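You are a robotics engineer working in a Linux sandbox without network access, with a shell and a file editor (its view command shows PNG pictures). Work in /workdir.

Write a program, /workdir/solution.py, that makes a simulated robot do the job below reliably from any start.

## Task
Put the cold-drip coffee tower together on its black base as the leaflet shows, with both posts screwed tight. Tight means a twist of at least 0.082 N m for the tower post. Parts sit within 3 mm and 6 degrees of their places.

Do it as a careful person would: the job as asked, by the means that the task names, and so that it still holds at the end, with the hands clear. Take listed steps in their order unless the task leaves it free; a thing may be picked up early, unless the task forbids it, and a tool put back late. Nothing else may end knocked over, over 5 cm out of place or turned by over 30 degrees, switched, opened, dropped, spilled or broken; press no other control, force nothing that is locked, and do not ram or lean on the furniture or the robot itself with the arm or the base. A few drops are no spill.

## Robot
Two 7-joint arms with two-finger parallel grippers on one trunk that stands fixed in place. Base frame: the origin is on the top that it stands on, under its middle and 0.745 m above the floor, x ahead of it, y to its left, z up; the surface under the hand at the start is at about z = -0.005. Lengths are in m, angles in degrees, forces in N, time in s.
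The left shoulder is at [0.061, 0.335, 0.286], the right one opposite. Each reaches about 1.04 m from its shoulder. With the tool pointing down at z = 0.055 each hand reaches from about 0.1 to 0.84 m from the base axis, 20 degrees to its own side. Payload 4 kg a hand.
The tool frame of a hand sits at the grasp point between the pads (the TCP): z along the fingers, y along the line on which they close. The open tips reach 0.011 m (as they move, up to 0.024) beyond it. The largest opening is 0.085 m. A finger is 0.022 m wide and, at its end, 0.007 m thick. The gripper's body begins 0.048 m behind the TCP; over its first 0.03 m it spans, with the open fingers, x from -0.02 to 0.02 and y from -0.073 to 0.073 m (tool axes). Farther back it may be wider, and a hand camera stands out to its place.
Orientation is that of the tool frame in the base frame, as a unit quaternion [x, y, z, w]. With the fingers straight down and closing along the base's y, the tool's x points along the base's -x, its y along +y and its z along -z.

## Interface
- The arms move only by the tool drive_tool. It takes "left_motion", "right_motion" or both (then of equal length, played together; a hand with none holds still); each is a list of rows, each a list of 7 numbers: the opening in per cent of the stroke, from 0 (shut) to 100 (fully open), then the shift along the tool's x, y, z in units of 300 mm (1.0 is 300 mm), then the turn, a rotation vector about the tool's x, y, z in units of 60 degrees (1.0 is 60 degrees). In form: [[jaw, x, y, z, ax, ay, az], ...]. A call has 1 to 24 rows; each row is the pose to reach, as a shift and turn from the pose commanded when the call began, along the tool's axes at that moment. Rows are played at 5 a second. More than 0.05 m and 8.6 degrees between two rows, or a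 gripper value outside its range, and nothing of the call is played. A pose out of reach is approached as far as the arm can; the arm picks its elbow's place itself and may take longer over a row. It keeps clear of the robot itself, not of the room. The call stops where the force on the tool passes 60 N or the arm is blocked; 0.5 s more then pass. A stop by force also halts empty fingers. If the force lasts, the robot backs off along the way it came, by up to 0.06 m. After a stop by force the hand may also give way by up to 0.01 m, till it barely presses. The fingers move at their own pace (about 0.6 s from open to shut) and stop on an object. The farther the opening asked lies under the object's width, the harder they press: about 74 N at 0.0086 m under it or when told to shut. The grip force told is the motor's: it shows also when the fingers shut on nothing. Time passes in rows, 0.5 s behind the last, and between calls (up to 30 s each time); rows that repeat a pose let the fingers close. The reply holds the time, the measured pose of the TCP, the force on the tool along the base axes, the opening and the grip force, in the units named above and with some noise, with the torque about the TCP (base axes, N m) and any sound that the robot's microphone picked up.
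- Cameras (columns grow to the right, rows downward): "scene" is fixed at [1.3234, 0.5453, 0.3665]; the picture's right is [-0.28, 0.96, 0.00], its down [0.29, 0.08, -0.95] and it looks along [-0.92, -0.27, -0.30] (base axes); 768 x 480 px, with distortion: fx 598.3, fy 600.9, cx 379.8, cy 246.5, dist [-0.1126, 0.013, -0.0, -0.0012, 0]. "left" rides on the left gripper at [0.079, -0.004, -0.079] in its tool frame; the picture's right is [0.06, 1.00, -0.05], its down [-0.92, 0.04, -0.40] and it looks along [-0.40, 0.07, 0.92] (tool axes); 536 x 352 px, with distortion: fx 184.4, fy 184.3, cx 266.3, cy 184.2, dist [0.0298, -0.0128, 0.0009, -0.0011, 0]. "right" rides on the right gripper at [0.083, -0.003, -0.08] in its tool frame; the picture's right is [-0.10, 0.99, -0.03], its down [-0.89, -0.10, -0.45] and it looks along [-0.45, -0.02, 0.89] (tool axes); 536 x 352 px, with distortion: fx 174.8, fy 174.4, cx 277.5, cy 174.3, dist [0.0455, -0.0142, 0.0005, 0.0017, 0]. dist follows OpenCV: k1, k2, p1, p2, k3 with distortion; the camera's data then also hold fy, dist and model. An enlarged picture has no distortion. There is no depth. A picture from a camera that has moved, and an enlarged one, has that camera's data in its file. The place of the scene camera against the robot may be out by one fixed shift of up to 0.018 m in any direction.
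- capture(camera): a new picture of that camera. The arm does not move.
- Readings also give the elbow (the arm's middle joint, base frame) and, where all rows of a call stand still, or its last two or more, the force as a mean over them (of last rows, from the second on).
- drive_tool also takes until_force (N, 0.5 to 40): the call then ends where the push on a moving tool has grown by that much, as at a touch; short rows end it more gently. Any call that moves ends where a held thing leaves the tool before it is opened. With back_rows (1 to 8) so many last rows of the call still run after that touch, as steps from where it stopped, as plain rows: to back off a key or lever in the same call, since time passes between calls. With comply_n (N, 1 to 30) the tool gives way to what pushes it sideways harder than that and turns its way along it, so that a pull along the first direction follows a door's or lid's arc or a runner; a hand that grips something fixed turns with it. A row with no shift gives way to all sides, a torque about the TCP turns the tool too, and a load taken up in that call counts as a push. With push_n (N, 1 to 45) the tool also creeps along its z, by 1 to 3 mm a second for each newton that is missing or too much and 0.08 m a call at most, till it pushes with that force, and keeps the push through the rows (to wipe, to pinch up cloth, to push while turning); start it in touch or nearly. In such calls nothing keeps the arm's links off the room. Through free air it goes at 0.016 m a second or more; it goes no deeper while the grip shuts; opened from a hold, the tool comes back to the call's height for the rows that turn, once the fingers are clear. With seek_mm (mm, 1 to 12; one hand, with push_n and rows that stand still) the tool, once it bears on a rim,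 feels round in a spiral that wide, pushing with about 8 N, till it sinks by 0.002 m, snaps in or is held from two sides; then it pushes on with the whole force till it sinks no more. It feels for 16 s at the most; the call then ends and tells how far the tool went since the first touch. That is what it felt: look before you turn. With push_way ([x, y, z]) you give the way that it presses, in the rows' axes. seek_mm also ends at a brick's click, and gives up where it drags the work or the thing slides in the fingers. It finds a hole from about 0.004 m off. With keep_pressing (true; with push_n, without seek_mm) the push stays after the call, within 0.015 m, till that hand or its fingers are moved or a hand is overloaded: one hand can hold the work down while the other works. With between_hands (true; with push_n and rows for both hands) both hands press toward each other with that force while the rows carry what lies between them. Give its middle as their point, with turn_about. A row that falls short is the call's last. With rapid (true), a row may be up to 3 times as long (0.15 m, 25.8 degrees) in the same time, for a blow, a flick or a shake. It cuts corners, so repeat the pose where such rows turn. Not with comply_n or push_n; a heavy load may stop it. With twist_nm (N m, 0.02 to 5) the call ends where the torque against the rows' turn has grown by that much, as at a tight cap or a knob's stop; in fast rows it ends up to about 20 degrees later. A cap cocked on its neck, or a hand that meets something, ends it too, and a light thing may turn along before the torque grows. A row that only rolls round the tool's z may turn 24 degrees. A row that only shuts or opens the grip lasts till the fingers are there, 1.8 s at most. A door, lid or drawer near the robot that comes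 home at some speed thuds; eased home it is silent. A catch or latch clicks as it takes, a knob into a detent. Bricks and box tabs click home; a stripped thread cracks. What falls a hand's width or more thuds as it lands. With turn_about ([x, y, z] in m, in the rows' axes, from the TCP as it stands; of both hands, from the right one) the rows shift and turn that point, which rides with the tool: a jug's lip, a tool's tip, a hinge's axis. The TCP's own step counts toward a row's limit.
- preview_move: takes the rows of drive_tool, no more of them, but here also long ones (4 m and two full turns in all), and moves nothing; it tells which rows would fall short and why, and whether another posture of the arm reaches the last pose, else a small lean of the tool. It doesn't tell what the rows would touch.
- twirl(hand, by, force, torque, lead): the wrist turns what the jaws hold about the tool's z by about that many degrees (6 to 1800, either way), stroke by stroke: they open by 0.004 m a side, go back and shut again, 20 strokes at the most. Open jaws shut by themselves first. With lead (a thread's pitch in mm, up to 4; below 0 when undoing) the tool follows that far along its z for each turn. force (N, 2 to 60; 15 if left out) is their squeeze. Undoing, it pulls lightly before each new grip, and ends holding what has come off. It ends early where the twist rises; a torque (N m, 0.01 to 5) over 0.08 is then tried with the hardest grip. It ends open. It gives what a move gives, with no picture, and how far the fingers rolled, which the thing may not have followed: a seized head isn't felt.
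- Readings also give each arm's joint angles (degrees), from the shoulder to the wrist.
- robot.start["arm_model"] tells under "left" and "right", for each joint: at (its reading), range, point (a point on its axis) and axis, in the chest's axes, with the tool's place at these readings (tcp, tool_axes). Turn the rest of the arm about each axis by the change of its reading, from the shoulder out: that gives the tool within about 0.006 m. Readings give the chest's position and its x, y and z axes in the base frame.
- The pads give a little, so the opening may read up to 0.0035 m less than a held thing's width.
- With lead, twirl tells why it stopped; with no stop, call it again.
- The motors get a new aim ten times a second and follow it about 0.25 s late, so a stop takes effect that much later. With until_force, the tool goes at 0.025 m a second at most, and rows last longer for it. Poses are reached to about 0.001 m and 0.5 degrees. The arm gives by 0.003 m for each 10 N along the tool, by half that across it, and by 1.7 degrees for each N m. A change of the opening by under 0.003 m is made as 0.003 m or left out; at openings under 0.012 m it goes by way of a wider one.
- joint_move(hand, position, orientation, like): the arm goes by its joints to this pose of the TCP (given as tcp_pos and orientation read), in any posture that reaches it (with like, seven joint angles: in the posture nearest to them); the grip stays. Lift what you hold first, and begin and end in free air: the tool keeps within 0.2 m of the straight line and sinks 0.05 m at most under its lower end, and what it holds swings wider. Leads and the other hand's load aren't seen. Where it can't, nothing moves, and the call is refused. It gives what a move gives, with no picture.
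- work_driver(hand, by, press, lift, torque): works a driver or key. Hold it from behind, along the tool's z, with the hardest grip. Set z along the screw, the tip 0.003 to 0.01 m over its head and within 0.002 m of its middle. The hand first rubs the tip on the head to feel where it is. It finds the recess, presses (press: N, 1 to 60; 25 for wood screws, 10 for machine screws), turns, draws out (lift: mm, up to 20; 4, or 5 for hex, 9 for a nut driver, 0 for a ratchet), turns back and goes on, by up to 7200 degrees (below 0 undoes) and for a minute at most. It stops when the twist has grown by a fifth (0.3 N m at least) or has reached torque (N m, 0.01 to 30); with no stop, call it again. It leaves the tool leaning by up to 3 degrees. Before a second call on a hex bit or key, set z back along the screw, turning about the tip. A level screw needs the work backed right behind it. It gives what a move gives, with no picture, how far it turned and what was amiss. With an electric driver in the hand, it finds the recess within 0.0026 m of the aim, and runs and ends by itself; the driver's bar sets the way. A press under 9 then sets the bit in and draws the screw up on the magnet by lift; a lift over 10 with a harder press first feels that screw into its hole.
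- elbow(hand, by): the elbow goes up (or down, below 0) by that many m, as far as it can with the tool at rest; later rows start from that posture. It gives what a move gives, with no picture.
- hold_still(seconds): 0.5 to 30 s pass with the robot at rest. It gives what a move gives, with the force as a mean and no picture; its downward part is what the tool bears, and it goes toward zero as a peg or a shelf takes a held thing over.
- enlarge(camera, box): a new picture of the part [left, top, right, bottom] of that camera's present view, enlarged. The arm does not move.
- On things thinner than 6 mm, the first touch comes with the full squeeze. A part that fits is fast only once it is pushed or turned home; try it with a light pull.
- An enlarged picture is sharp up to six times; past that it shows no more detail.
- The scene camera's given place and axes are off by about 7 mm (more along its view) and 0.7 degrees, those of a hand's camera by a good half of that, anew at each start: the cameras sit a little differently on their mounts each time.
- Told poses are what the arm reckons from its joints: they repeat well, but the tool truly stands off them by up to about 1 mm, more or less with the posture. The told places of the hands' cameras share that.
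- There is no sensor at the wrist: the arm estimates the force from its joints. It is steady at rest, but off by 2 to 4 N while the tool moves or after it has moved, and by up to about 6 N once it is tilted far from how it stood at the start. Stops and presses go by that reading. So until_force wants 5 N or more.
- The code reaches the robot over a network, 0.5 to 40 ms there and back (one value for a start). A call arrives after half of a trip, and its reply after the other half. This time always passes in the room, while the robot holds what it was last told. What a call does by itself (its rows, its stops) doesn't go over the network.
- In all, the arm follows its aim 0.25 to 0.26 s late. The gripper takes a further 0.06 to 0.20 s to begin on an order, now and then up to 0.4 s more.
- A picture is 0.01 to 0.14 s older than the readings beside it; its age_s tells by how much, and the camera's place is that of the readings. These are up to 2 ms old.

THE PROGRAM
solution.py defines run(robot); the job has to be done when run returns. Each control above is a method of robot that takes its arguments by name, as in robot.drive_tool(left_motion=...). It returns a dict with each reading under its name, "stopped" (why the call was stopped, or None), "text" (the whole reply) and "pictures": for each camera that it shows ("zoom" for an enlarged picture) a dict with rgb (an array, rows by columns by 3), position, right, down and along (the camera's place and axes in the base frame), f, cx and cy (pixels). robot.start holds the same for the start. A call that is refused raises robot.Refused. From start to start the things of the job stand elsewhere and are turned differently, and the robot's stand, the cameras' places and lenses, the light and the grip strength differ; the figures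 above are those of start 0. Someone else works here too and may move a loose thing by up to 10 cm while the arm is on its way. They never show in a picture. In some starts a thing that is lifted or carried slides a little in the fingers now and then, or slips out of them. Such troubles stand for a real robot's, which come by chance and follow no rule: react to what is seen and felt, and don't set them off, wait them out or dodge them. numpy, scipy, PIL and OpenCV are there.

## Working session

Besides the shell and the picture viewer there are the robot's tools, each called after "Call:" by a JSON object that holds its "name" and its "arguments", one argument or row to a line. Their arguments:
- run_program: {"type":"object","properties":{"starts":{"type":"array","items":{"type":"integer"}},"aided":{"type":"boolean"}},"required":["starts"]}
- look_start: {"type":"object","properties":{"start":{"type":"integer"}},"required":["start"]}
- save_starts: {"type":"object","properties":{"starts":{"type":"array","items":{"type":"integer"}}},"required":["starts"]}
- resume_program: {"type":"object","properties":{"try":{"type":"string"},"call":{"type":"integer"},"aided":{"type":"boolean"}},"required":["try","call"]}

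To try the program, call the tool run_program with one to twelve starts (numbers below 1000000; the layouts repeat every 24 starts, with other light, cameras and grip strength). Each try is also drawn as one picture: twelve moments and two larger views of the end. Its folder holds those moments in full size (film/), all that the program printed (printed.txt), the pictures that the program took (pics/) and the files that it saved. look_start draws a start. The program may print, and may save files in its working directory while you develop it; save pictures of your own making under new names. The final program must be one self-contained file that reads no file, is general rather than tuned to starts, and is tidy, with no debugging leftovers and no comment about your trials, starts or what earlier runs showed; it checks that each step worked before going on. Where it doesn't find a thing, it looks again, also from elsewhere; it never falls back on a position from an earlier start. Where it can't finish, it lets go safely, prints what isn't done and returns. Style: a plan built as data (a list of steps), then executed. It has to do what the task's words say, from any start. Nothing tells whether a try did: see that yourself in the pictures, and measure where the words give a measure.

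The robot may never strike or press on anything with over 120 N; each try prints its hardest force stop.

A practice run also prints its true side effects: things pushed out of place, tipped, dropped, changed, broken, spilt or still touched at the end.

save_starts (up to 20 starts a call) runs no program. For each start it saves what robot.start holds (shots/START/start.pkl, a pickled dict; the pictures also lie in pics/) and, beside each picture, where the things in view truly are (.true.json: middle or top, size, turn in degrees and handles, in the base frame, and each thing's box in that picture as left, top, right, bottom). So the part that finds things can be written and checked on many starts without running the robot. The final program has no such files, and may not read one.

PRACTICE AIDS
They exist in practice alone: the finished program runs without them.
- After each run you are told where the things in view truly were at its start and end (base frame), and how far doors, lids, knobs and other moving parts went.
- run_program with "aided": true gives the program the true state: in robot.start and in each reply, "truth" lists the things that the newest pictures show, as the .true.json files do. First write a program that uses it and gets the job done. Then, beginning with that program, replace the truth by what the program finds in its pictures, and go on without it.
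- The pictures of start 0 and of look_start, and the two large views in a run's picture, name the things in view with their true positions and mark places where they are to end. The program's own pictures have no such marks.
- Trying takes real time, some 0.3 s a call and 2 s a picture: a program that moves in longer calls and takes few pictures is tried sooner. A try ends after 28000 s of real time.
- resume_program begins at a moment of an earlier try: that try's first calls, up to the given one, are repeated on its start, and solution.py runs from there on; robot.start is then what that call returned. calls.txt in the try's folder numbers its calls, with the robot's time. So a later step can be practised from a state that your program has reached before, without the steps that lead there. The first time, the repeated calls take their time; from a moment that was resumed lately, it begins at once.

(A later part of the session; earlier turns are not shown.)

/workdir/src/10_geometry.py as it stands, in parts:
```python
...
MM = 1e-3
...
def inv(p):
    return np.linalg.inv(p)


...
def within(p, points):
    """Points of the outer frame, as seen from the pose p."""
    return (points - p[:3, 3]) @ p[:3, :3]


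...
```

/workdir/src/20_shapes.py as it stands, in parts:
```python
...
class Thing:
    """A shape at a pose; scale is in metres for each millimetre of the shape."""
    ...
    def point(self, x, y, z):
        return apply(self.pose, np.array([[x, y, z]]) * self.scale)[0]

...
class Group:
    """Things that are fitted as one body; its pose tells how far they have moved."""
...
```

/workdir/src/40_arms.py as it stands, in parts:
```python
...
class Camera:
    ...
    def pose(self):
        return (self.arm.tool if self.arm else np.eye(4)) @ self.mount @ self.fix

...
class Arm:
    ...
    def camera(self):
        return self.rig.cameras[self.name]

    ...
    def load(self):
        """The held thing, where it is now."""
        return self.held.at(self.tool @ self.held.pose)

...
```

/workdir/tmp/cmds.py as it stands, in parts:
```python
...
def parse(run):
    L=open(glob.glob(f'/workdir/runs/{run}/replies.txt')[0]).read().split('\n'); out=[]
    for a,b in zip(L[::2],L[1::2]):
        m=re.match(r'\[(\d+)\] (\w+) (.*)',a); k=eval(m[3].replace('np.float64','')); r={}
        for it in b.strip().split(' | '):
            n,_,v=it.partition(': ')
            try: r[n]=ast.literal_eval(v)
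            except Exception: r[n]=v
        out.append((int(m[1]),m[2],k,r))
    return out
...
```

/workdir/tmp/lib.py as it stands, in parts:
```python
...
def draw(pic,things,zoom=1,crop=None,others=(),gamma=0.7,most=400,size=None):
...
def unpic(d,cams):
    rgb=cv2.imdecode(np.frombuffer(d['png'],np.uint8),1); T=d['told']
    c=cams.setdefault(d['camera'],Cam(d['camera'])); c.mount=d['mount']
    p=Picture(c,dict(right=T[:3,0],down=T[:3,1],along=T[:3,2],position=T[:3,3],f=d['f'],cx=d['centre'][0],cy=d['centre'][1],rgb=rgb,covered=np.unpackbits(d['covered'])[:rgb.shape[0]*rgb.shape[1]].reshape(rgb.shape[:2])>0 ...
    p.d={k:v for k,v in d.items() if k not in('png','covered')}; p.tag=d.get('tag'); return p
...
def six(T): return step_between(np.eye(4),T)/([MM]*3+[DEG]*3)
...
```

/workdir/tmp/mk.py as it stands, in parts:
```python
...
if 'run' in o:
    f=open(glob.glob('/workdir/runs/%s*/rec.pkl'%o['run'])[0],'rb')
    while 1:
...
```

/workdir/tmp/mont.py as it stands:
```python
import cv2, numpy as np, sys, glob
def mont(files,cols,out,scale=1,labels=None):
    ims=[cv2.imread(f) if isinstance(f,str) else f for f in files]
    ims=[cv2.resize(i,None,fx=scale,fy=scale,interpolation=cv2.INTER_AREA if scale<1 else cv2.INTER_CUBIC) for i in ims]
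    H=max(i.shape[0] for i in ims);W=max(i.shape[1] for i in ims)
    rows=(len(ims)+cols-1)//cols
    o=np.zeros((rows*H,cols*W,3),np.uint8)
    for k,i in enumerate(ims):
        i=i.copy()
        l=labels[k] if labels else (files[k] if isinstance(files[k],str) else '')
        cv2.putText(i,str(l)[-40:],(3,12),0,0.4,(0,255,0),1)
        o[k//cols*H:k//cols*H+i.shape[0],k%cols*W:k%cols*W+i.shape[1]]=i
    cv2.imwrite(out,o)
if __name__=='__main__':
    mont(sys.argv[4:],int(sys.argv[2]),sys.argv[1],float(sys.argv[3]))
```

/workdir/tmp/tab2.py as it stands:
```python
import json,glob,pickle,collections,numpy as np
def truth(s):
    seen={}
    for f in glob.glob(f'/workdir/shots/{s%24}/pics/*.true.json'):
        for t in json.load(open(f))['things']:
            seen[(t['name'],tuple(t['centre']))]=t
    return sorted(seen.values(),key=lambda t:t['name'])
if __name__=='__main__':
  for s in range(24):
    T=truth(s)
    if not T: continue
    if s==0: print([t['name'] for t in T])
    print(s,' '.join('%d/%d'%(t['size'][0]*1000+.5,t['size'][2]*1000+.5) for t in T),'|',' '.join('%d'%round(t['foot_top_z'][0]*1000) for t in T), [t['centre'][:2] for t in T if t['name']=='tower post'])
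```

```bash
cd /workdir/tmp && cat > t.py <<'E'
from cmds import *
for s in (2,18):
    last={}
    for n,name,k,r in parse(f'010_start{s}'):
        h=k.get('hand') or ('left' if 'left_motion' in k else 'right'); M=pose(Rotation.from_quat(r[h+'_orientation']).as_matrix(),r[h+'_tcp_pos'])
        if name=='drive_tool' and 'stopped' not in r and len(k)==1 and h in last and k[h+'_motion'][0]<=2:
            print(s,n,h[0],np.round(k[h+'_motion'][1][1:],1),six(inv(last[h])@M))
        last[h]=M
E
python t.py | head -70
```

```text
2 81 r [ 0.5 -0.9 10.2 -0.2 -0.3 -0.2] [ 1.3  -0.84 10.01 -0.44 -0.26  0.11]
2 82 r [-1.  -0.   0.3  0.1  0.  -0.3] [-1.12  0.04  1.    0.24 -0.21 -0.46]
2 85 r [-1.9  0.5  0.1  0.1  0.4  0.2] [-1.9   1.23  0.1   0.06  0.69 -0.  ]
2 86 r [-0.2 -0.7  0.  -0.1 -0.2  0.1] [-0.27 -1.56 -0.19 -0.44 -0.26  0.46]
2 87 r [ 0.   0.8  0.2  0.3  0.  -0.4] [-0.01  1.51  0.1   0.44  0.26 -0.46]
2 88 r [ 0.1 -0.7  0.1 -0.1 -0.2  0.1] [-0.27 -1.65  1.01 -0.08 -0.47  0.  ]
2 89 r [ 0.  0.  0. -0.  0.  0.] [ 0.28  0.14 -1.1  -0.01  0.11 -0.  ]
2 95 r [ 0.1  0.8 -0.6  0.2  0.1  0.1] [-0.13  1.96 -0.59  0.43  0.4   0.57]
2 96 r [ 0.2 -1.1 -0.  -0.2 -0.3 -0.5] [-0.08 -1.71  0.11 -0.34 -0.46 -0.57]
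2 97 r [ 0.3  0.6 -0.1  0.1  0.2  0.1] [ 0.79  0.79 -0.6  -0.    0.    0.  ]
2 106 r [0. 0. 0. 0. 0. 0.] [0. 0. 0. 0. 0. 0.]
2 112 r [ 0.7 -0.   6.9  0.   0.3  0.2] [-0.05 -0.19  6.4  -0.23  0.57  0.57]
2 115 r [-2.6  0.6 -0.3  0.4  0.2  0.2] [-1.52  1.17 -0.4   0.69 -0.11  0.  ]
2 116 r [-1.  -0.5 -0.1 -0.4  0.3  0.2] [-1.79 -0.73  0.31 -0.23  0.46 -0.  ]
2 117 r [ 0.8  0.2 -0.4 -0.1 -0.1  0.2] [ 0.8   0.31 -1.2  -0.    0.    0.57]
2 118 r [-0.  -0.1  0.8 -0.1 -0.1 -0.4] [ 0.09  0.01  1.2  -0.45 -0.35 -0.57]
2 119 r [-0.  0.  0.  0. -0.  0.] [ 0.1  0.  -0.1  0.  -0.   0. ]
2 125 r [-0.5  0.5  0.4  0.1 -0.1  0. ] [-0.13  1.35  0.31  0.2  -0.43 -0.  ]
2 126 r [-0.4 -0.9  0.1 -0.1  0.3  0. ] [-1.05 -1.73  0.62 -0.2   0.43  0.  ]
2 127 r [ 0.7  0.8 -0.5  0.1 -0.1  0. ] [ 0.51  1.13 -1.2   0.07 -0.09 -0.  ]
18 74 r [ 0.4 -0.6  7.2  0.1  0.2 -0.1] [ 0.04 -0.62  7.4  -0.   -0.    0.  ]
18 77 r [-0.4  0.1  0.5 -0.3  0.  -0.1] [ 0.06 -0.29 -0.1  -0.44 -0.16 -0.47]
18 78 r [-0.7  0.3  0.5  0.2  0.1  0.4] [-0.92  0.    0.9   0.27  0.72  0.47]
18 79 r [ 0.3  0.3 -0.4 -0.1 -0.6 -0.1] [-0.24  0.15 -0.1  -0.39 -0.73 -0.  ]
18 80 r [ 0.5  0.2 -0.3  0.3  0.1 -0.1] [ 1.13  0.44 -0.1  -0.01  0.11  0.  ]
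18 81 r [ 0.  0. -0. -0. -0.  0.] [-0.3   0.45  0.    0.58 -0.05 -0.35]
18 87 r [ 0.3  0.3 -0.9 -0.2  0.2  0. ] [ 0.02  0.08 -1.7   0.    0.    0.  ]
18 88 r [ 0.3  0.2  0.8 -0.2  0.2  0. ] [ 1.14  0.27  1.29 -0.41  0.56 -0.  ]
18 89 r [-0.9 -0.  -0.4  0.2 -0.4  0. ] [-1.2   0.49 -1.    0.41 -0.56  0.  ]
18 99 r [-0.  0.  0.  0.  0. -0.] [-0.02  0.1  -0.    0.    0.   -0.  ]
18 105 r [ 1.1  0.4  7.8 -0.1 -0.   0.2] [ 1.44  0.97  7.3  -0.   -0.    0.46]
18 108 r [ 0.  0. -0.  0. -0.  0.] [ 0.  -0.1 -0.1  0.  -0.   0. ]
18 114 r [ 0.5  0.1  0.4  0.  -0.  -0.3] [ 0.2  -0.3   0.6  -0.    0.16 -0.57]
18 115 r [ 0.3  0.4 -0.2  0.  -0.2  0.2] [ 0.86  1.53 -0.6   0.   -0.16  0.57]
18 116 r [-0.6 -1.1  0.4  0.  -0.  -0.3] [-0.77 -1.62  0.6  -0.    0.16 -0.57]
18 125 r [0. 0. 0. 0. 0. 0.] [ 0.01  0.1  -0.    0.    0.    0.  ]
18 131 r [-0.2 -0.9  7.6  0.2  0.1 -0. ] [-1.02 -0.85  7.6   0.03 -0.11  0.11]
18 134 r [-0.3 -0.   0.4 -0.3 -0.3 -0. ] [-0.11 -0.19  0.3  -0.4  -0.24 -0.03]
18 135 r [-0.6  0.2 -0.   0.2 -0.1 -0. ] [-1.69 -0.18 -0.2   0.5  -0.45  0.03]
18 136 r [ 1.1  0.4  0.2 -0.2  0.4 -0. ] [ 1.47  0.15  0.09 -0.5   0.45  0.  ]
18 137 r [-0.4  0.2  0.1  0.2 -0.1 -0. ] [ 0.38  0.86  0.2   0.51  0.28 -0.03]
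18 138 r [-0.  0.  0. -0. -0.  0.] [ 0.01 -0.36 -0.2  -0.   -0.    0.  ]
18 143 r [ 0.4  1.8 -0.   0.   0.6  0.4] [-0.24  1.95  0.29  0.03  0.49  0.32]
18 147 r [-2.4 -1.1 16.2  0.2 -0.7 -0.3] [-2.48 -1.33 16.05  0.2  -0.58  0.  ]
18 148 r [ 0.   0.5  0.2  0.1 -0.2 -0.2] [ 0.31  0.76  0.    0.49 -0.04 -0.41]
18 149 r [-0.3 -0.2  0.2 -0.4 -0.2  0.2] [ 0.05 -0.41 -0.1  -0.52 -0.45 -0.  ]
18 150 r [-0.4  0.2  0.3  0.1  0.3  0.2] [-1.63 -0.08 -0.11  0.11  0.4  -0.08]
18 154 r [ 0.  0. -0.  0.  0.  0.] [0.13 0.18 0.   0.   0.   0.  ]
18 163 l [ 0.8  0.1  8.5  0.2 -0.2 -0.2] [ 0.52  0.18  8.9   0.69 -0.19 -0.14]
18 166 l [ 0.4  0.  -0.6 -0.   0.2 -0.2] [-0.22 -0.58 -1.08 -0.35  0.34 -0.49]
18 167 l [ 0.3  0.4  0.8  0.2 -0.3  0.3] [ 1.19  1.1   1.17  0.35 -0.34  0.49]
18 168 l [-0.9 -0.6 -0.4 -0.1  0.  -0.2] [-1.09 -0.84 -1.07 -0.01 -0.   -0.1 ]
18 169 l [ 0.2  0.2  0.7 -0.1  0.  -0.1] [ 0.    0.15  1.41 -0.04  0.   -0.57]
18 170 l [ 0.  0.  0. -0. -0. -0.] [ 0.  0.  0. -0. -0. -0.]
18 179 l [ 0.5 -1.  15.   0.1  0.2 -0.3] [ 0.18 -1.4  14.49 -0.04 -0.   -0.58]
18 180 l [0.2 0.5 0.8 0.1 0.2 0.2] [ 0.4   1.12  1.26  0.13  0.56 -0.01]
18 181 l [-0.2 -0.6 -0.5 -0.  -0.4  0.3] [-0.58 -0.98 -0.63 -0.1  -0.55  0.59]
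18 182 l [ 0.4  0.3  0.1  0.1  0.2 -0.3] [ 0.39  0.57 -0.25 -0.01  0.11 -0.58]
18 187 l [ 0. -0.  0.  0.  0. -0.] [-0.13 -0.04  0.02 -0.14  0.03 -0.47]
18 196 r [-0.8  0.8 10.  -0.2  0.2  0. ] [-1.13  1.28 10.   -0.    0.   -0.  ]
18 199 r [-0.2  0.3 -0.4 -0.2  0.1  0. ] [-0.31  0.29 -1.2  -0.09  0.4  -0.08]
18 200 r [ 0.   0.3  0.6  0.  -0.4  0.1] [ 0.27  0.61  0.9  -0.4  -0.57  0.08]
18 201 r [-0.2 -0.3 -0.3  0.4  0.2 -0. ] [ 0.   -0.2  -0.5   0.48  0.17 -0.  ]
18 202 r [-0. -0.  0. -0.  0. -0.] [-0.1 -0.   0.1 -0.   0.  -0. ]
18 208 r [-0.7 -0.7  0.  -0.   0.3  0.1] [-0.68 -0.87  0.4  -0.   -0.   -0.  ]
```

```bash
cd /workdir && cat > solution.py <<'E'
import numpy as np, pickle
def run(robot):
    out=[]; U=np.array([300,300,300,60,60,60.])
    def go(tag,rows,**k):
        r=robot.drive_tool(left_motion=[[100]+list(np.array(x)/U) for x in rows],**k)
        out.append((tag,rows[-1],r['left_tcp_pos'],r['left_orientation'],r['left_joint angles'],r['t']))
    go('set',[[0,0,0,0,0,10],[0,0,0,0,0,20],[0,0,0,0,0,30],[0,0,0,0,0,30]])
    for a in range(6):
        d=np.zeros(6); d[a]=0.2 if a<3 else 0.1
        for k in range(16): go(a,[d])
        for k in range(16): go(a,[-d])
    pickle.dump(out,open('q.pkl','wb'))
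E
```

```text
(no output)
```

Call:
{"name": "resume_program", "arguments": {
  "try": "010_start18",
  "call": 1
}}

```text
start 18: the program ran to its end; ended at 144 s after 193 calls; force stops 0; side effects: none; picture: runs/011_start18/film.png
truly, at the start (base frame, m): cork pad middle [0.576, 0.019, 0.007], turned 39.0 degrees; coffee tamper middle [0.352, -0.088, 0.026], turned -68.0 degrees; small carafe middle [0.156, 0.181, 0.032], turned -85.0 degrees; funnel top middle [0.465, 0.151, 0.01], turned 141.0 degrees; dark tower shelf middle [0.677, -0.167, 0.015], turned 130.0 degrees; pale tower shelf middle [0.768, -0.094, 0.015], turned -27.0 degrees; brewing cup middle [0.314, 0.149, 0.031], turned -3.0 degrees; filter basket middle [0.384, 0.211, 0.025], turned 43.0 degrees; water spreader middle [0.247, 0.321, 0.006], turned -64.0 degrees; post knob middle [0.513, 0.182, 0.005], turned 173.0 degrees; post knob middle [0.589, -0.252, 0.013], turned 121.0 degrees; drip valve middle [0.263, 0.179, 0.027], turned -109.0 degrees; water flask middle [0.237, 0.121, 0.04], turned -162.0 degrees; flask lid middle [0.368, 0.074, 0.015], turned -1.0 degrees; tower post middle [0.575, -0.219, 0.119], turned -65.0 degrees; tower post middle [0.64, -0.27, 0.119], turned 33.0 degrees
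truly, at the end (base frame, m): cork pad middle [0.576, 0.019, 0.007], turned 39.0 degrees; coffee tamper middle [0.352, -0.088, 0.026], turned -68.0 degrees; small carafe middle [0.156, 0.181, 0.032], turned -85.0 degrees; funnel top middle [0.465, 0.151, 0.01], turned 141.0 degrees; dark tower shelf middle [0.677, -0.167, 0.015], turned 130.0 degrees; pale tower shelf middle [0.768, -0.094, 0.015], turned -27.0 degrees; brewing cup middle [0.314, 0.149, 0.031], turned -3.0 degrees; filter basket middle [0.384, 0.211, 0.025], turned 43.0 degrees; water spreader middle [0.247, 0.321, 0.006], turned -64.0 degrees; post knob middle [0.513, 0.182, 0.005], turned 173.0 degrees; post knob middle [0.589, -0.252, 0.013], turned 121.0 degrees; drip valve middle [0.263, 0.179, 0.027], turned -109.0 degrees; water flask middle [0.237, 0.121, 0.04], turned -162.0 degrees; flask lid middle [0.368, 0.074, 0.015], turned -1.0 degrees; tower post middle [0.575, -0.219, 0.119], turned -65.0 degrees; tower post middle [0.64, -0.27, 0.119], turned 33.0 degrees
```

```bash
cd /workdir/tmp && cat > t.py <<'E'
from lib import *
D=pickle.load(open('../runs/011_start18/q.pkl','rb'))
P=np.array([d[2] for d in D])/MM; R=Rotation.from_quat([d[3] for d in D]); print(P[0],D[0][3])
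W=(R*R[0].inv()).as_rotvec(degrees=True)
for a in range(6):
    i=slice(1+32*a,33+32*a); print('axis',a)
    for c in range(3): print('  ','xyz'[c],' '.join('%3d'%round(10*v) for v in (P[i]-P[0])[:,c]))
    for c in range(3):
        if np.ptp(W[i,c])>0.05: print('  r'+'xyz'[c],' '.join('%3d'%round(10*v) for v in W[i,c]))
E
python t.py
```

```text
[473.1 267.6 360.1] [0.26, 0.966, -0.001, 0.002]
axis 0
   x  -1   0  -1 -15 -11 -11 -11 -11 -11 -20 -20 -20 -20 -20 -23 -22 -22 -22 -22 -22 -14 -14 -14 -14 -14  -6  -9  -9  -9  -1  -1  -1
   y   0  -1  -1  -5  -2  -2  -2  -2  -2   1   0   0   0   0   8   9   8   8   8   9   6   6   6   6   6  -3   0   0   0  -1  -1  -1
   z   3   2   2   2   0   1   1   1   1  -1  -1  -1  -1  -1  -2  -3  -3  -3  -3  -3  -3  -3  -3  -3  -3  -2  -1  -1  -1  -1  -2  -2
  rx   1   1   1   0   1   1   1   1   1   1   1   1   1   1   1   1   1   1   1   1   1   1   1   1   1   1   1   1   1   1   1   1
  ry   1   0   0   1   1   1   1   1   1   0   0   0   0   0   0   0   0   0   0   0   1   0   0   0   0   1   0   0   0   0   0   0
  rz   1   1   1   0   1   1   1   1   1   1   1   1   1   1   1   1   1   1   1   1   1   1   1   1   1   1   1   1   1   1   1   1
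axis 1
   x  -1  -1  -1  -1  -1  11   6   6   6   6   7   7  17  16  18  18  18  19  15  15  15  15  15   3   4   4   4   4   4   3   3   3
   y  -1  -1  -1  -1  -1   7   4   4   4  14  13  13  12  12  24  23  23  23  11  12  12  12  12   3   3   3   3   3   3  -7  -6  -6
   z  -2  -2  -2  -2  -2   1   0   0   0   0   0   0  -1  -2  -2  -3  -3  -3   0   0   0   0   0  -2  -1  -1  -1  -1  -1  -1   0  -1
axis 2
   x   3   3   3   2   2   2   2   2   3   3   3   3   3   3   4   4   4   4   2   3   3   3   3   2   2   2   2   2   1   1   1   1
   y  -6  -6  -6  -7  -7  -7  -7  -7  -7  -6  -7  -7  -6  -6  -8  -8  -8  -9  -6  -6  -6  -6  -6  -7  -7  -7  -7  -7  -6  -6  -6  -6
   z   0   0   0 -13 -13 -13 -13 -13 -23 -23 -23 -23 -23 -23 -34 -34 -33 -33 -22 -21 -22 -22 -22 -12 -12 -12 -12 -12  -4  -4  -4  -4
axis 3
   x   1   1   1   1   2   1   1   3   2   3   1   1   2   1   1   1   1   1   1   1   1   1   1   1   1   1   1   1   1  -1   0  -1
   y  -6  -6  -6  -6  -5  -5  -5  -5  -5  -1  -7  -7  -5  -5  -6  -5  -6  -5  -6  -5  -7  -6  -6  -6  -6  -6  -8  -7  -7  -7  -7  -9
   z  -4  -4  -4  -4  -4  -5  -4  -3  -5  -5  -2  -2  -3  -3  -2  -2  -2  -2  -2  -2  -2  -2  -2  -2  -2  -2  -2  -2  -2  -4  -3  -3
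  rx   1   1   1   1  -4  -4  -4  -4  -4  -9  -5  -5 -11 -11 -11 -11 -11 -11 -11 -11  -7  -7  -7  -7  -7  -7  -2  -2  -2  -2  -2   4
  ry   0   0   0   0   1   2   1   7   7   7   6   6   8   8   8   8   8   8   8   8   7   7   7   7   7   7   6   6   6   1   1   0
  rz   1   1   1   1   1   1   1   1   1   1   0   0   0   0   0   0   0   0   0   0   0   0   0   0   0   0   0   0   0   0   0   0
axis 4
   x   0   0   2   1   1   1   1   0   2   1   1   2   2  -1   0   0   0   0   0   0  -1  -1  -1  -1  -2  -1  -1  -1  -4  -2  -2  -2
   y  -8  -8 -10  -9  -9  -9  -9  -9  -9  -9  -9  -9 -10  -9  -9  -8  -8  -8  -8  -8  -8  -8  -8  -8 -11 -10 -10 -10 -10 -10 -10 -10
   z  -3  -3  -2  -3  -3  -3  -3  -3  -4  -4  -3  -4  -3  -3  -1  -1  -1  -1  -1  -1  -1  -2  -2  -2   0  -2  -2  -2  -3  -2  -2  -2
  rx   4   4   4   4   4   4   4   4   4   4   4  10  10   9  10  10  10  10  10  10  10  10  10  10   5   5   5   5   5   5   5   5
  ry   0   0   5   5   5   5   5   5  10  10  10   9   9  15  14  14  14  14  14  14   9   9   9   9   7   7   7   7   2   1   1   1
  rz   0   0   0   0   0   0   0   0   0   0   0   1   1   0   1   1   1   1   1   1   1   1   1   1   0   0   0   0   0   0   0   0
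axis 5
   x  -2  -2  -1  -2  -2  -1  -2  -2  -2  -2  -2  -2  -2  -2  -2  -2  -2  -2  -2  -2  -2  -2  -2  -2  -2  -2  -2  -2  -2  -2  -2  -2
   y -10 -10  -5  -6  -6  -6  -6  -6  -6  -6  -6  -6  -6  -6  -6  -6  -6  -6  -6  -6  -6  -6  -6  -6  -6  -6  -6  -6  -6  -6  -6  -6
   z  -2  -2  -1   0   0   0  -1  -1  -1  -1  -1  -1  -1  -1  -1  -1  -1  -1  -1  -1  -1  -1  -1  -1  -1  -1  -1  -2  -1  -2  -2  -2
  rx   5   5   2   2   2   2   2   2   2   2   2   2   2   2   2   2   2   2   2   2   2   2   2   2   2   2   2   2   2   2   2   2
  ry   1   1   2   2   2   2   2   2   2   2   2   2   2   2   2   2   2   2   2   2   2   2   2   2   2   2   2   2   2   2   2   2
  rz   0   0  -3  -3  -3  -3  -7  -7  -7  -7  -7 -13 -13 -13 -13 -13 -13 -13 -13 -13 -13 -13  -7  -7  -7  -7  -7  -3  -3  -3  -3  -3
```

```bash
cd /workdir && cat > solution.py <<'E'
import numpy as np, pickle
def run(robot):
    out=[]; U=np.array([300,300,300,60,60,60.]); c=np.zeros(6)
    def go(tag,to,n=1,rest=0,**k):
        nonlocal c
        to=np.r_[to,0,0,0]; rows=[(to-c)*(i+1)/n for i in range(n)]+[to-c]*rest; c=to
        r=robot.drive_tool(left_motion=[[100]+list(np.array(x)/U) for x in rows],**k)
        out.append((tag,to,r['left_tcp_pos'],r['left_orientation'],r['left_joint angles'],r['t'],r['stopped']))
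    go('set',[0,0,0])
    for tag,d,n,rest,k in (('j4',4,1,0,{}),('j15',15,1,1,{}),('u',4,2,0,dict(until_force=20))):
        for i in range(14):
            t=np.ones(3)*0.2*i
            go('x',t+d); go(tag,t,n,rest,**k)
    go('x',[0,0,0])
    for i in range(30): go('z1',[0,0,1.0*i])
    for i in range(20): go('z6',[0,0,30+6.0*i],3)
    for i in range(14): go('c',[0.2*i,0.2*i,144],1,1,comply_n=10)
    pickle.dump(out,open('q.pkl','wb'))
E
```

```text
(no output)
```

Call:
{"name": "resume_program", "arguments": {
  "try": "010_start18",
  "call": 1
}}

```text
start 18: the program ran to its end; ended at 128 s after 150 calls; force stops 0; side effects: none; picture: runs/012_start18/film.png
truly, at the start (base frame, m): cork pad middle [0.576, 0.019, 0.007], turned 39.0 degrees; coffee tamper middle [0.352, -0.088, 0.026], turned -68.0 degrees; small carafe middle [0.156, 0.181, 0.032], turned -85.0 degrees; funnel top middle [0.465, 0.151, 0.01], turned 141.0 degrees; dark tower shelf middle [0.677, -0.167, 0.015], turned 130.0 degrees; pale tower shelf middle [0.768, -0.094, 0.015], turned -27.0 degrees; brewing cup middle [0.314, 0.149, 0.031], turned -3.0 degrees; filter basket middle [0.384, 0.211, 0.025], turned 43.0 degrees; water spreader middle [0.247, 0.321, 0.006], turned -64.0 degrees; post knob middle [0.513, 0.182, 0.005], turned 173.0 degrees; post knob middle [0.589, -0.252, 0.013], turned 121.0 degrees; drip valve middle [0.263, 0.179, 0.027], turned -109.0 degrees; water flask middle [0.237, 0.121, 0.04], turned -162.0 degrees; flask lid middle [0.368, 0.074, 0.015], turned -1.0 degrees; tower post middle [0.575, -0.219, 0.119], turned -65.0 degrees; tower post middle [0.64, -0.27, 0.119], turned 33.0 degrees
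truly, at the end (base frame, m): cork pad middle [0.576, 0.019, 0.007], turned 39.0 degrees; coffee tamper middle [0.352, -0.088, 0.026], turned -68.0 degrees; small carafe middle [0.156, 0.181, 0.032], turned -85.0 degrees; funnel top middle [0.465, 0.151, 0.01], turned 141.0 degrees; dark tower shelf middle [0.677, -0.167, 0.015], turned 130.0 degrees; pale tower shelf middle [0.768, -0.094, 0.015], turned -27.0 degrees; brewing cup middle [0.314, 0.149, 0.031], turned -3.0 degrees; filter basket middle [0.384, 0.211, 0.025], turned 43.0 degrees; water spreader middle [0.247, 0.321, 0.006], turned -64.0 degrees; post knob middle [0.513, 0.182, 0.005], turned 173.0 degrees; post knob middle [0.589, -0.252, 0.013], turned 121.0 degrees; drip valve middle [0.263, 0.179, 0.027], turned -109.0 degrees; water flask middle [0.237, 0.121, 0.04], turned -162.0 degrees; flask lid middle [0.368, 0.074, 0.015], turned -1.0 degrees; tower post middle [0.575, -0.219, 0.119], turned -65.0 degrees; tower post middle [0.64, -0.27, 0.119], turned 33.0 degrees
```

```bash
cd /workdir/tmp && cat > t.py <<'E'
from lib import *
D=pickle.load(open('../runs/012_start18/q.pkl','rb'))
P=np.array([d[2] for d in D])/MM; R=Rotation.from_quat([d[3] for d in D]); print(P[0],D[0][3])
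W=(R*R[0].inv()).as_rotvec(degrees=True); tags=np.array([d[0] for d in D])
for a in ('j4','j15','u','z1','z6','c'):
    i=tags==a; print('axis',a)
    for c in range(3): print('  ','xyz'[c],' '.join('%3d'%round(10*v) for v in (P[i]-P[0])[:,c]))
    for c in range(3):
        if np.ptp(W[i,c])>0.05: print('  r'+'xyz'[c],' '.join('%3d'%round(10*v) for v in W[i,c]))
E
python t.py
```

```text
[472.9 266.9 359.7] [0.001, 1.0, 0.0, 0.001]
axis j4
   x   1  -2  -6  -6  -7 -10 -10 -10 -14 -12 -16 -18 -20 -22
   y   3   1   3   1   5  11  10   9  16  20  19  22  23  27
   z   7   0  -3  -8  -6  -9 -13 -11 -10 -14 -22 -14 -20 -26
axis j15
   x  -2   0  -2  -4  -2  -5 -14  -9 -11 -17 -18 -20 -20 -18
   y   1   2   4   4  12  11   8  13  13  13  21  19  26  26
   z   4   3  -7  -5  -9 -10 -11 -15 -14 -14 -15 -22 -16 -23
axis u
   x   0   6  -5  -5 -13  -7 -10  -9 -13 -15 -14 -19 -17 -23
   y   1   0   7  10   4  10   9  20  19  14  20  22  29  24
   z   2   2   0  -4  -5  -5 -10  -8  -8 -18 -11 -16 -24 -23
axis z1
   x   0  -2  -1  -1   0   3   0   0  -1  -2  -1   0  -3  -1  -1  -2  -1  -3  -4  -3   5   3   4   4   3   3   3   3   2   1
   y  -4  -3  -4  -3  -3  -3  -3  -3  -2  -5  -3  -4  -2  -3  -5  -5  -4   0  -3  -3  -4  -4  -2  -3  -3  -3  -4   0  -3  -2
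   z   1  -9 -20 -20 -30 -40 -53 -64 -75 -86 -97 -107 -119 -129 -139 -139 -151 -165 -174 -184 -200 -207 -219 -230 -230 -242 -253 -263 -273 -286
axis z6
   x   3   4   6   1   3   3   5   2   4   1   4   0   2   7   5   4   7   3  10   5
   y  -4  -3  -2  -1   0  -3  -1   0  -2  -2  -4  -3  -4   0   0   1  -4   0  -2   3
   z -296 -356 -413 -481 -537 -594 -657 -717 -780 -840 -894 -956 -1016 -1076 -1140 -1200 -1252 -1320 -1372 -1440
axis c
   x   7   7   7  -5  -5  -2  -2 -12 -12 -12 -11 -11 -20 -20
   y   3   3   3   1   1  12  12  12  12  12  23  22  24  23
   z -1436 -1436 -1437 -1435 -1436 -1437 -1436 -1436 -1437 -1437 -1438 -1438 -1436 -1436
```

```bash
cd /workdir/tmp && cat mont.py && cat > rec.py <<'E'
from lib import *
import copy
def un(t): return Group([un(x) for x in t[1]],t[2]) if t[0]=='G' else Thing(*t)
class Rec:
    def __init__(s,run):
        s.dir=sorted(glob.glob(f'/workdir/runs/{run}'))[-1]; f=open(s.dir+'/rec.pkl','rb'); s.raw={}; s.fits=[]; s.states={}; s.cache={}
        while 1:
            try: r=pickle.load(f)
            except Exception: break
            if r[0]=='pic': s.raw[r[1]]=r[2]
            elif r[0]=='fit': s.fits.append(r[1])
            elif r[0]=='state': s.states[r[1]]=r[2]
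            elif r[0]=='start': s.start=r[1]
            elif r[0]=='survey': s.survey=r[1:]
    def pic(s,ref,cams=None):
        p=unpic(s.raw[ref[0]],{} if cams is None else cams); p.camera.fix=ref[1]; p.nudge=ref[2]; return p
    def args(s,f): return dict(thing=un(f['thing']),pictures=[s.pic(r) for r in f['pics']],others=[un(o) for o in f['others']],**{k:f[k] for k in('shifts','turns','frame','doubt','starts','most')})
    def show(s,f,width=520,lines=True):
        out=[]
        for r in f['pics']:
            p=s.pic(r); im=draw(p,[un(f['out'])] if lines else [],width/p.size[0],others=[un(o) for o in f['others']],most=900)
            cv2.putText(im,'%d %s %s %.2f'%(f['call'],f['step'],f['who'],f['score']),(4,14),0,0.45,(0,255,255),1); out.append(im)
        return out
def tile(ims,cols,name='/workdir/tmp/a.png'):
    H=max(i.shape[0] for i in ims); W=max(i.shape[1] for i in ims); rows=-(-len(ims)//cols); M=np.zeros((rows*H,cols*W,3),np.uint8)
    for k,i in enumerate(ims): M[k//cols*H:k//cols*H+i.shape[0],k%cols*W:k%cols*W+i.shape[1]]=i
    cv2.imwrite(name,M)
if __name__=='__main__':
    R=Rec(sys.argv[1]); who=sys.argv[2].split(','); calls=[int(a) for a in sys.argv[3:]]
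    ims=[im for f in R.fits if f['call'] in calls and (f['who'] in who or who==['all']) for im in R.show(f,int(os.environ.get('W',520)),not os.environ.get('RAW'))]
    tile(ims,int(os.environ.get('C',3)))
E
rm -f a.png; python rec.py 010_start18 all 84 85 90 91
```

```text
import cv2, numpy as np, sys, glob
def mont(files,cols,out,scale=1,labels=None):
    ims=[cv2.imread(f) if isinstance(f,str) else f for f in files]
    ims=[cv2.resize(i,None,fx=scale,fy=scale,interpolation=cv2.INTER_AREA if scale<1 else cv2.INTER_CUBIC) for i in ims]
    H=max(i.shape[0] for i in ims);W=max(i.shape[1] for i in ims)
    rows=(len(ims)+cols-1)//cols
    o=np.zeros((rows*H,cols*W,3),np.uint8)
    for k,i in enumerate(ims):
        i=i.copy()
        l=labels[k] if labels else (files[k] if isinstance(files[k],str) else '')
        cv2.putText(i,str(l)[-40:],(3,12),0,0.4,(0,255,0),1)
        o[k//cols*H:k//cols*H+i.shape[0],k%cols*W:k%cols*W+i.shape[1]]=i
    cv2.imwrite(out,o)
if __name__=='__main__':
    mont(sys.argv[4:],int(sys.argv[2]),sys.argv[1],float(sys.argv[3]))
```

View /workdir/tmp/a.png

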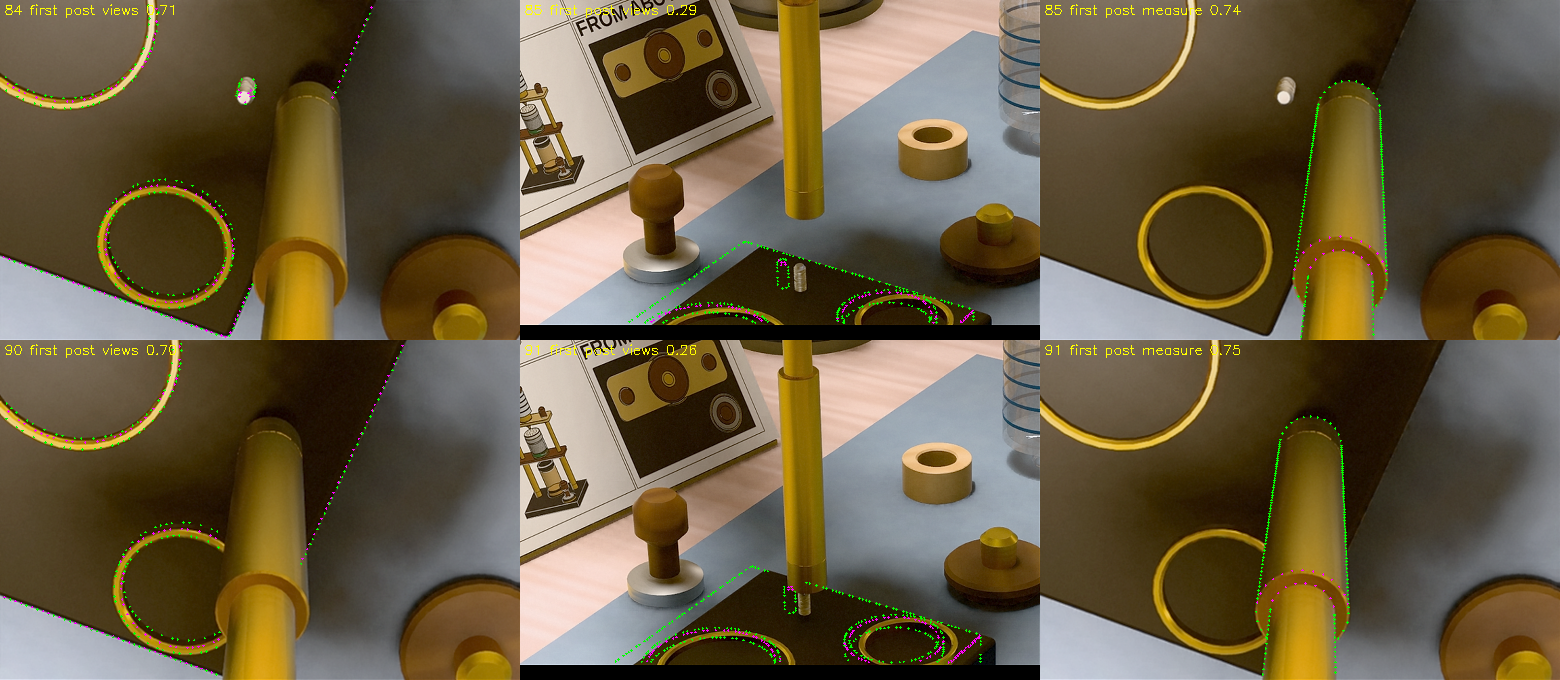

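```bash
cd /workdir/tmp && cat > rep.py <<'E'
from cmds import *
for n,name,k,r in parse(sys.argv[1]):
    if int(sys.argv[2])<=n<=int(sys.argv[3]):
        h=k.pop('hand',None) or ('left' if 'left_motion' in k else 'right'); m=k.pop(h+'_motion',(0,[]))
        extra={a:b for a,b in r.items() if not a.startswith(('left','right','chest','t'))}
        print(n,h[0],name[:5],r['t'],m[0],np.round(m[1],1).tolist(),{a:b for a,b in k.items() if a!='push_way'} or '',np.round(np.array(r[h+'_tcp_pos'])/MM,1).tolist(),'F',r[h+'_wrist_force'],'M',r[h+'_moment'],'w %.1f'%(r[h+'_grip_width']/MM),r[h+'_grasp_force'],str(extra or '')[:int(os.environ.get('L',60))])
E
L=200 python rep.py 010_start18 208 216; rm -f a.png; python - <<'E'
from rec import *
R=Rec('010_start18')
ims=[cv2.resize(cv2.imread(f'../runs/010_start18/pics/{n}_zoom.png'),(520,340)) for n in (210,211,217)]
print(sorted(os.listdir('../runs/010_start18/film')))
f=sorted(glob.glob('../runs/010_start18/film/*'))
for x in f[-4:-1]:
    im=cv2.imread(x); print(im.shape); h,w=im.shape[:2]; ims.append(cv2.resize(im[int(.2*h):int(.7*h),int(.2*w):int(.66*w)],(520,340),interpolation=cv2.INTER_CUBIC))
tile(ims,3)
E
```

```text
208 r drive 420.9 1 [45.8, -0.7, -0.7, 0.0, -0.0, 0.3, 0.1]  [462.1, -60.2, 339.4] F [1.3, -0.3, 1.0] M [0.18, 0.14, 0.13] w 49.9 25.9 
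209 r drive 424.5 15 [45.8, -0.6, 0.2, 222.5, 0.1, 0.3, 0.0]  [474.3, -60.7, 145.7] F [-1.9, -7.4, 47.3] M [-1.1, -2.08, -0.24] w 49.9 26.2 
212 r drive 425.7 5 [45.8, -13.0, 9.9, 43.1, -3.0, -4.7, -1.3]  [475.0, -60.6, 145.8] F [-0.8, -1.1, 1.5] M [-0.05, -0.13, 0.07] w 49.9 26.2 {'stops so far': '1, the hardest at 71 N', 'stopped in row 3 (right hand)': 'the force on the tool passed its limit at 71 N (the readings are from after the stop); the commanded pose is now the measur
213 r drive 427.4 5 [45.8, -14.1, 10.8, 42.9, -3.4, -5.5, -1.3]  [476.0, -58.0, 145.7] F [2.3, 1.5, 2.8] M [-0.22, 0.37, -0.13] w 49.9 26.2 {'stops so far': '2, the hardest at 71 N', 'stopped in row 5 (right hand)': 'the force on the tool passed its limit at 71 N (the readings are from after the stop); the commanded pose is now the measur
214 r drive 429.0 5 [45.8, -13.7, 14.4, 42.3, -4.7, -6.3, -1.4]  [473.8, -55.9, 144.4] F [-0.4, -0.4, 2.5] M [-0.07, -0.13, 0.05] w 49.9 25.7 {'stops so far': '3, the hardest at 71 N', 'stopped in row 5 (right hand)': 'the force on the tool passed its limit at 71 N (the readings are from after the stop); the commanded pose is now the measur
215 r drive 430.7 5 [45.8, -10.3, 13.7, 41.7, -3.6, -5.7, -0.8]  [468.1, -57.6, 112.9] F [0.8, 0.7, 0.8] M [-0.04, 0.08, 0.16] w 49.9 26.1 {'stops so far': '4, the hardest at 71 N', 'stopped in row 5 (right hand)': 'the force on the tool passed its limit at 60 N (the readings are from after the stop); the commanded pose is now the measur[ WARN:0@0.296] global loadsave.cpp:275 findDecoder imread_('../runs/010_start18/pics/210_zoom.png'): can't open/read file: check file path/integrity
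Traceback (most recent call last):
  File "<stdin>", line 3, in <module>
cv2.error: OpenCV(4.12.0) /io/opencv/modules/imgproc/src/resize.cpp:4208: error: (-215:Assertion failed) !ssize.empty() in function 'resize'
```

View /workdir/tmp/a.png

```text
The path /workdir/tmp/a.png does not exist. Please provide a valid path.
```

```bash
cd /workdir/tmp && ls ../runs/010_start18/pics | tail -3; python - <<'E'
from rec import *
R=Rec('010_start18')
ims=[cv2.resize(cv2.imdecode(np.frombuffer(d['png'],np.uint8),1)[:,:,::-1],(520,340)) for d in R.raw.values() if d['call'] in (210,211,217)]
f=sorted(glob.glob('../runs/010_start18/film/*')); print([x[-12:] for x in f])
for x in f[-5:-2]:
    im=cv2.imread(x); print(im.shape); h,w=im.shape[:2]; ims.append(cv2.resize(im[int(.2*h):int(.7*h),int(.2*w):int(.66*w)],(520,340),interpolation=cv2.INTER_CUBIC))
tile(ims,3)
st=R.states['carafe']; post=Thing(*st['built']['second post'])
for d in R.raw.values():
    if d['call'] in (206,210,216):
        T=d['told']@inv(d['mount']); print(d['call'],within(T,np.array([post.point(0,0,z) for z in (256,230,115)]))/MM)
E
```

```text
240_zoom.png
241_zoom.json
241_zoom.png
['lm/00_0s.png', 'm/01_19s.png', 'm/02_41s.png', 'm/03_57s.png', 'm/04_72s.png', '/05_125s.png', '/06_170s.png', '/07_256s.png', '/08_327s.png', '/09_363s.png', '/10_427s.png', '/11_452s.png']
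(400, 640, 3)
(400, 640, 3)
(400, 640, 3)
206 [[ 61.14  -0.17  83.89]
 [ 61.12  -0.1  107.96]
 [ 61.04   0.18 214.44]]
210 [[  61.08    0.3  -105.92]
 [  59.06    1.61  -81.96]
 [  50.1     7.37   23.99]]
216 [[  62.79    8.24 -141.35]
 [  62.15    8.   -117.29]
 [  59.33    6.96  -10.86]]
```

View /workdir/tmp/a.png

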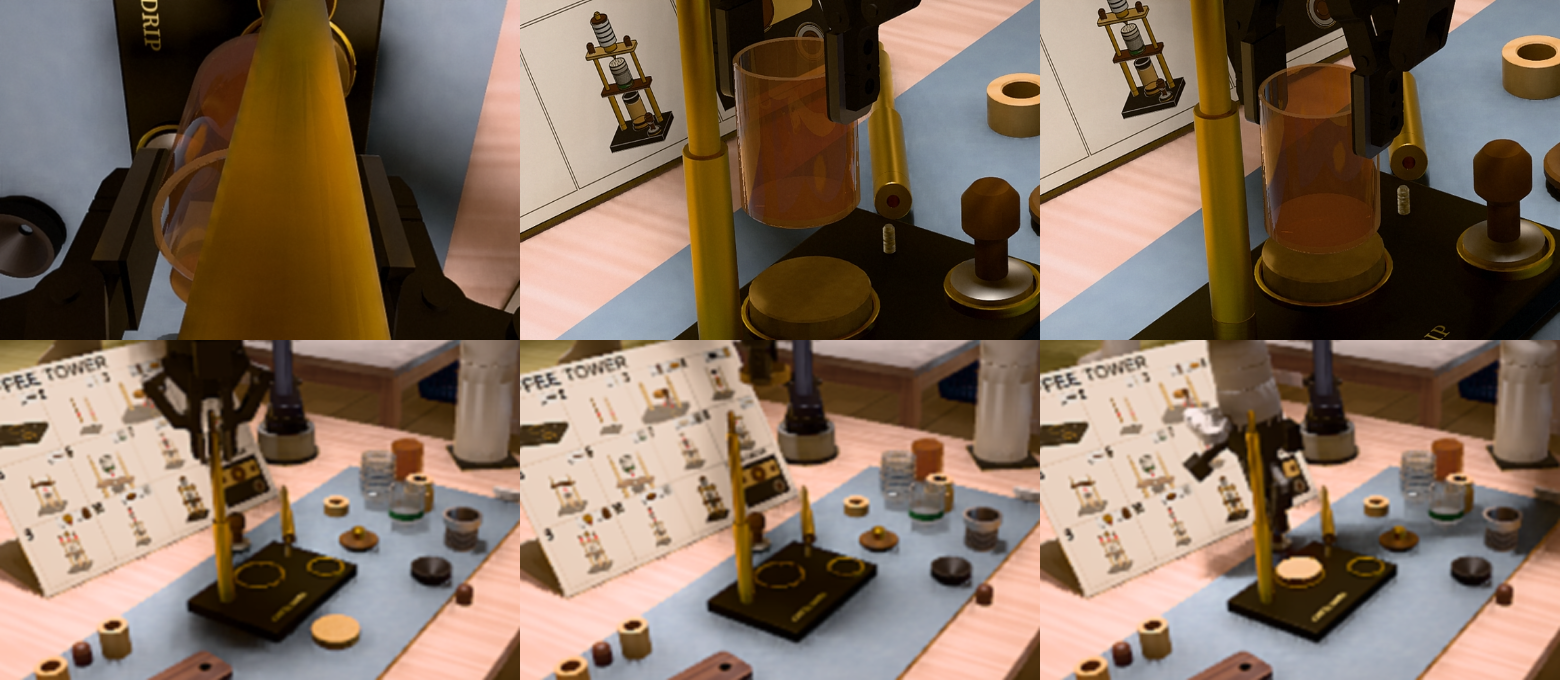

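```bash
cd /workdir && grep -A1 '^\[98\]' runs/010_start3/replies.txt | grep -o 'right_joint angles[^|]*'; cat > solution.py <<'E'
import numpy as np, pickle
def run(robot):
    f=open('log.txt','w'); U=np.array([300,300,300,60,60,60.]); total=0
    def go(tag,w,deg,dz,step=20,rest=0,**k):
        n=max(1,int(np.ceil(abs(deg)/step))); rows=[np.array([0,0,dz,0,0,deg])*(i+1)/n for i in range(n)]; rows+=[rows[-1]]*rest
        r=robot.drive_tool(right_motion=[[w/0.85]+list(x/U) for x in rows],**k)
        q=r['right_orientation']; yaw=np.degrees(2*np.arctan2(q[1],q[0]))%360
        print(tag,total,'t',r['t'],'yaw %.1f'%yaw,np.round(np.array(r['right_tcp_pos'])*1000,1).tolist(),r['right_wrist_force'],r['right_moment'],r['right_grasp_force'],r['right_joint angles'][2::4],(r['stopped'] or '')[:70],r['text'].split('chest axes')[1].split('\n')[1:] if 'sound' in r['text'] or 'heard' in r['text'] else '',file=f,flush=True)
        return r
    go('turn',9,60,60/288,twist_nm=0.1); total=60
    for i in range(7):
        go('open',22,0,0); go('back',22,-240 if i==0 else -180,0,24); go('shut',9,0,0)
        total+=180; go('turn',9,180,180/288,twist_nm=0.1)
    robot.enlarge(camera='scene',box=[200,150,456,310])
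    go('open',22,0,0); go('back',22,-200,0,24); go('shut',9,0,0)
    total+=60; go('turn',9,60,60/288)
    for i in range(25): total+=4; go('fine',9,4,0)
    robot.enlarge(camera='scene',box=[200,150,456,310])
    go('shut',0,0,0)
    for i in range(16): total+=4; go('hard',0,4,0,2,2,push_n=30)
    robot.enlarge(camera='scene',box=[200,150,456,310])
E
```

```text
right_joint angles: [57.9, 21.8, 21.6, 91.4, -8.5, 68.3, -116.3] 
```

Call:
{"name": "resume_program", "arguments": {
  "try": "010_start3",
  "call": 98
}}

```text
start 3: the program ran to its end; ended at 227 s after 78 calls; force stops 1, the hardest at 60 N; side effects: tower base is still touched; picture: runs/013_start3/film.png
truly, at the start (base frame, m): cork pad middle [0.666, -0.033, 0.014], turned -135.0 degrees; coffee tamper middle [0.358, 0.26, 0.034], turned 47.0 degrees; small carafe middle [0.301, 0.013, 0.04], turned -30.0 degrees; funnel top middle [0.47, 0.091, 0.017], turned -134.0 degrees; dark tower shelf middle [0.729, -0.163, 0.022], turned 134.0 degrees; pale tower shelf middle [0.623, -0.249, 0.022], turned -63.0 degrees; brewing cup middle [0.21, 0.211, 0.039], turned -160.0 degrees; filter basket middle [0.313, 0.103, 0.032], turned -61.0 degrees; water spreader middle [0.308, 0.332, 0.016], turned -8.0 degrees; post knob middle [0.763, -0.128, 0.012], turned -158.0 degrees; post knob middle [0.35, 0.028, 0.02], turned 31.0 degrees; drip valve middle [0.266, 0.279, 0.031], turned 125.0 degrees; water flask middle [0.424, 0.213, 0.048], turned -129.0 degrees; flask lid middle [0.161, 0.067, 0.019], turned -147.0 degrees; tower post middle [0.503, -0.262, 0.129], turned -29.0 degrees; tower post middle [0.556, -0.329, 0.129], turned 60.0 degrees
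truly, at the end (base frame, m): cork pad middle [0.666, -0.033, 0.014], turned -135.0 degrees; coffee tamper middle [0.358, 0.26, 0.034], turned 47.0 degrees; small carafe middle [0.301, 0.013, 0.04], turned -30.0 degrees; funnel top middle [0.47, 0.091, 0.017], turned -134.0 degrees; dark tower shelf middle [0.729, -0.163, 0.022], turned 134.0 degrees; pale tower shelf middle [0.623, -0.249, 0.022], turned -63.0 degrees; brewing cup middle [0.21, 0.211, 0.039], turned -160.0 degrees; filter basket middle [0.313, 0.103, 0.032], turned -61.0 degrees; water spreader middle [0.308, 0.332, 0.016], turned -8.0 degrees; post knob middle [0.763, -0.128, 0.012], turned -158.0 degrees; post knob middle [0.35, 0.028, 0.02], turned 31.0 degrees; drip valve middle [0.266, 0.279, 0.031], turned 125.0 degrees; water flask middle [0.424, 0.213, 0.048], turned -129.0 degrees; flask lid middle [0.161, 0.067, 0.019], turned -147.0 degrees; tower post middle [0.503, -0.262, 0.129], turned -30.0 degrees; tower post middle [0.556, -0.329, 0.129], turned 60.0 degrees
```

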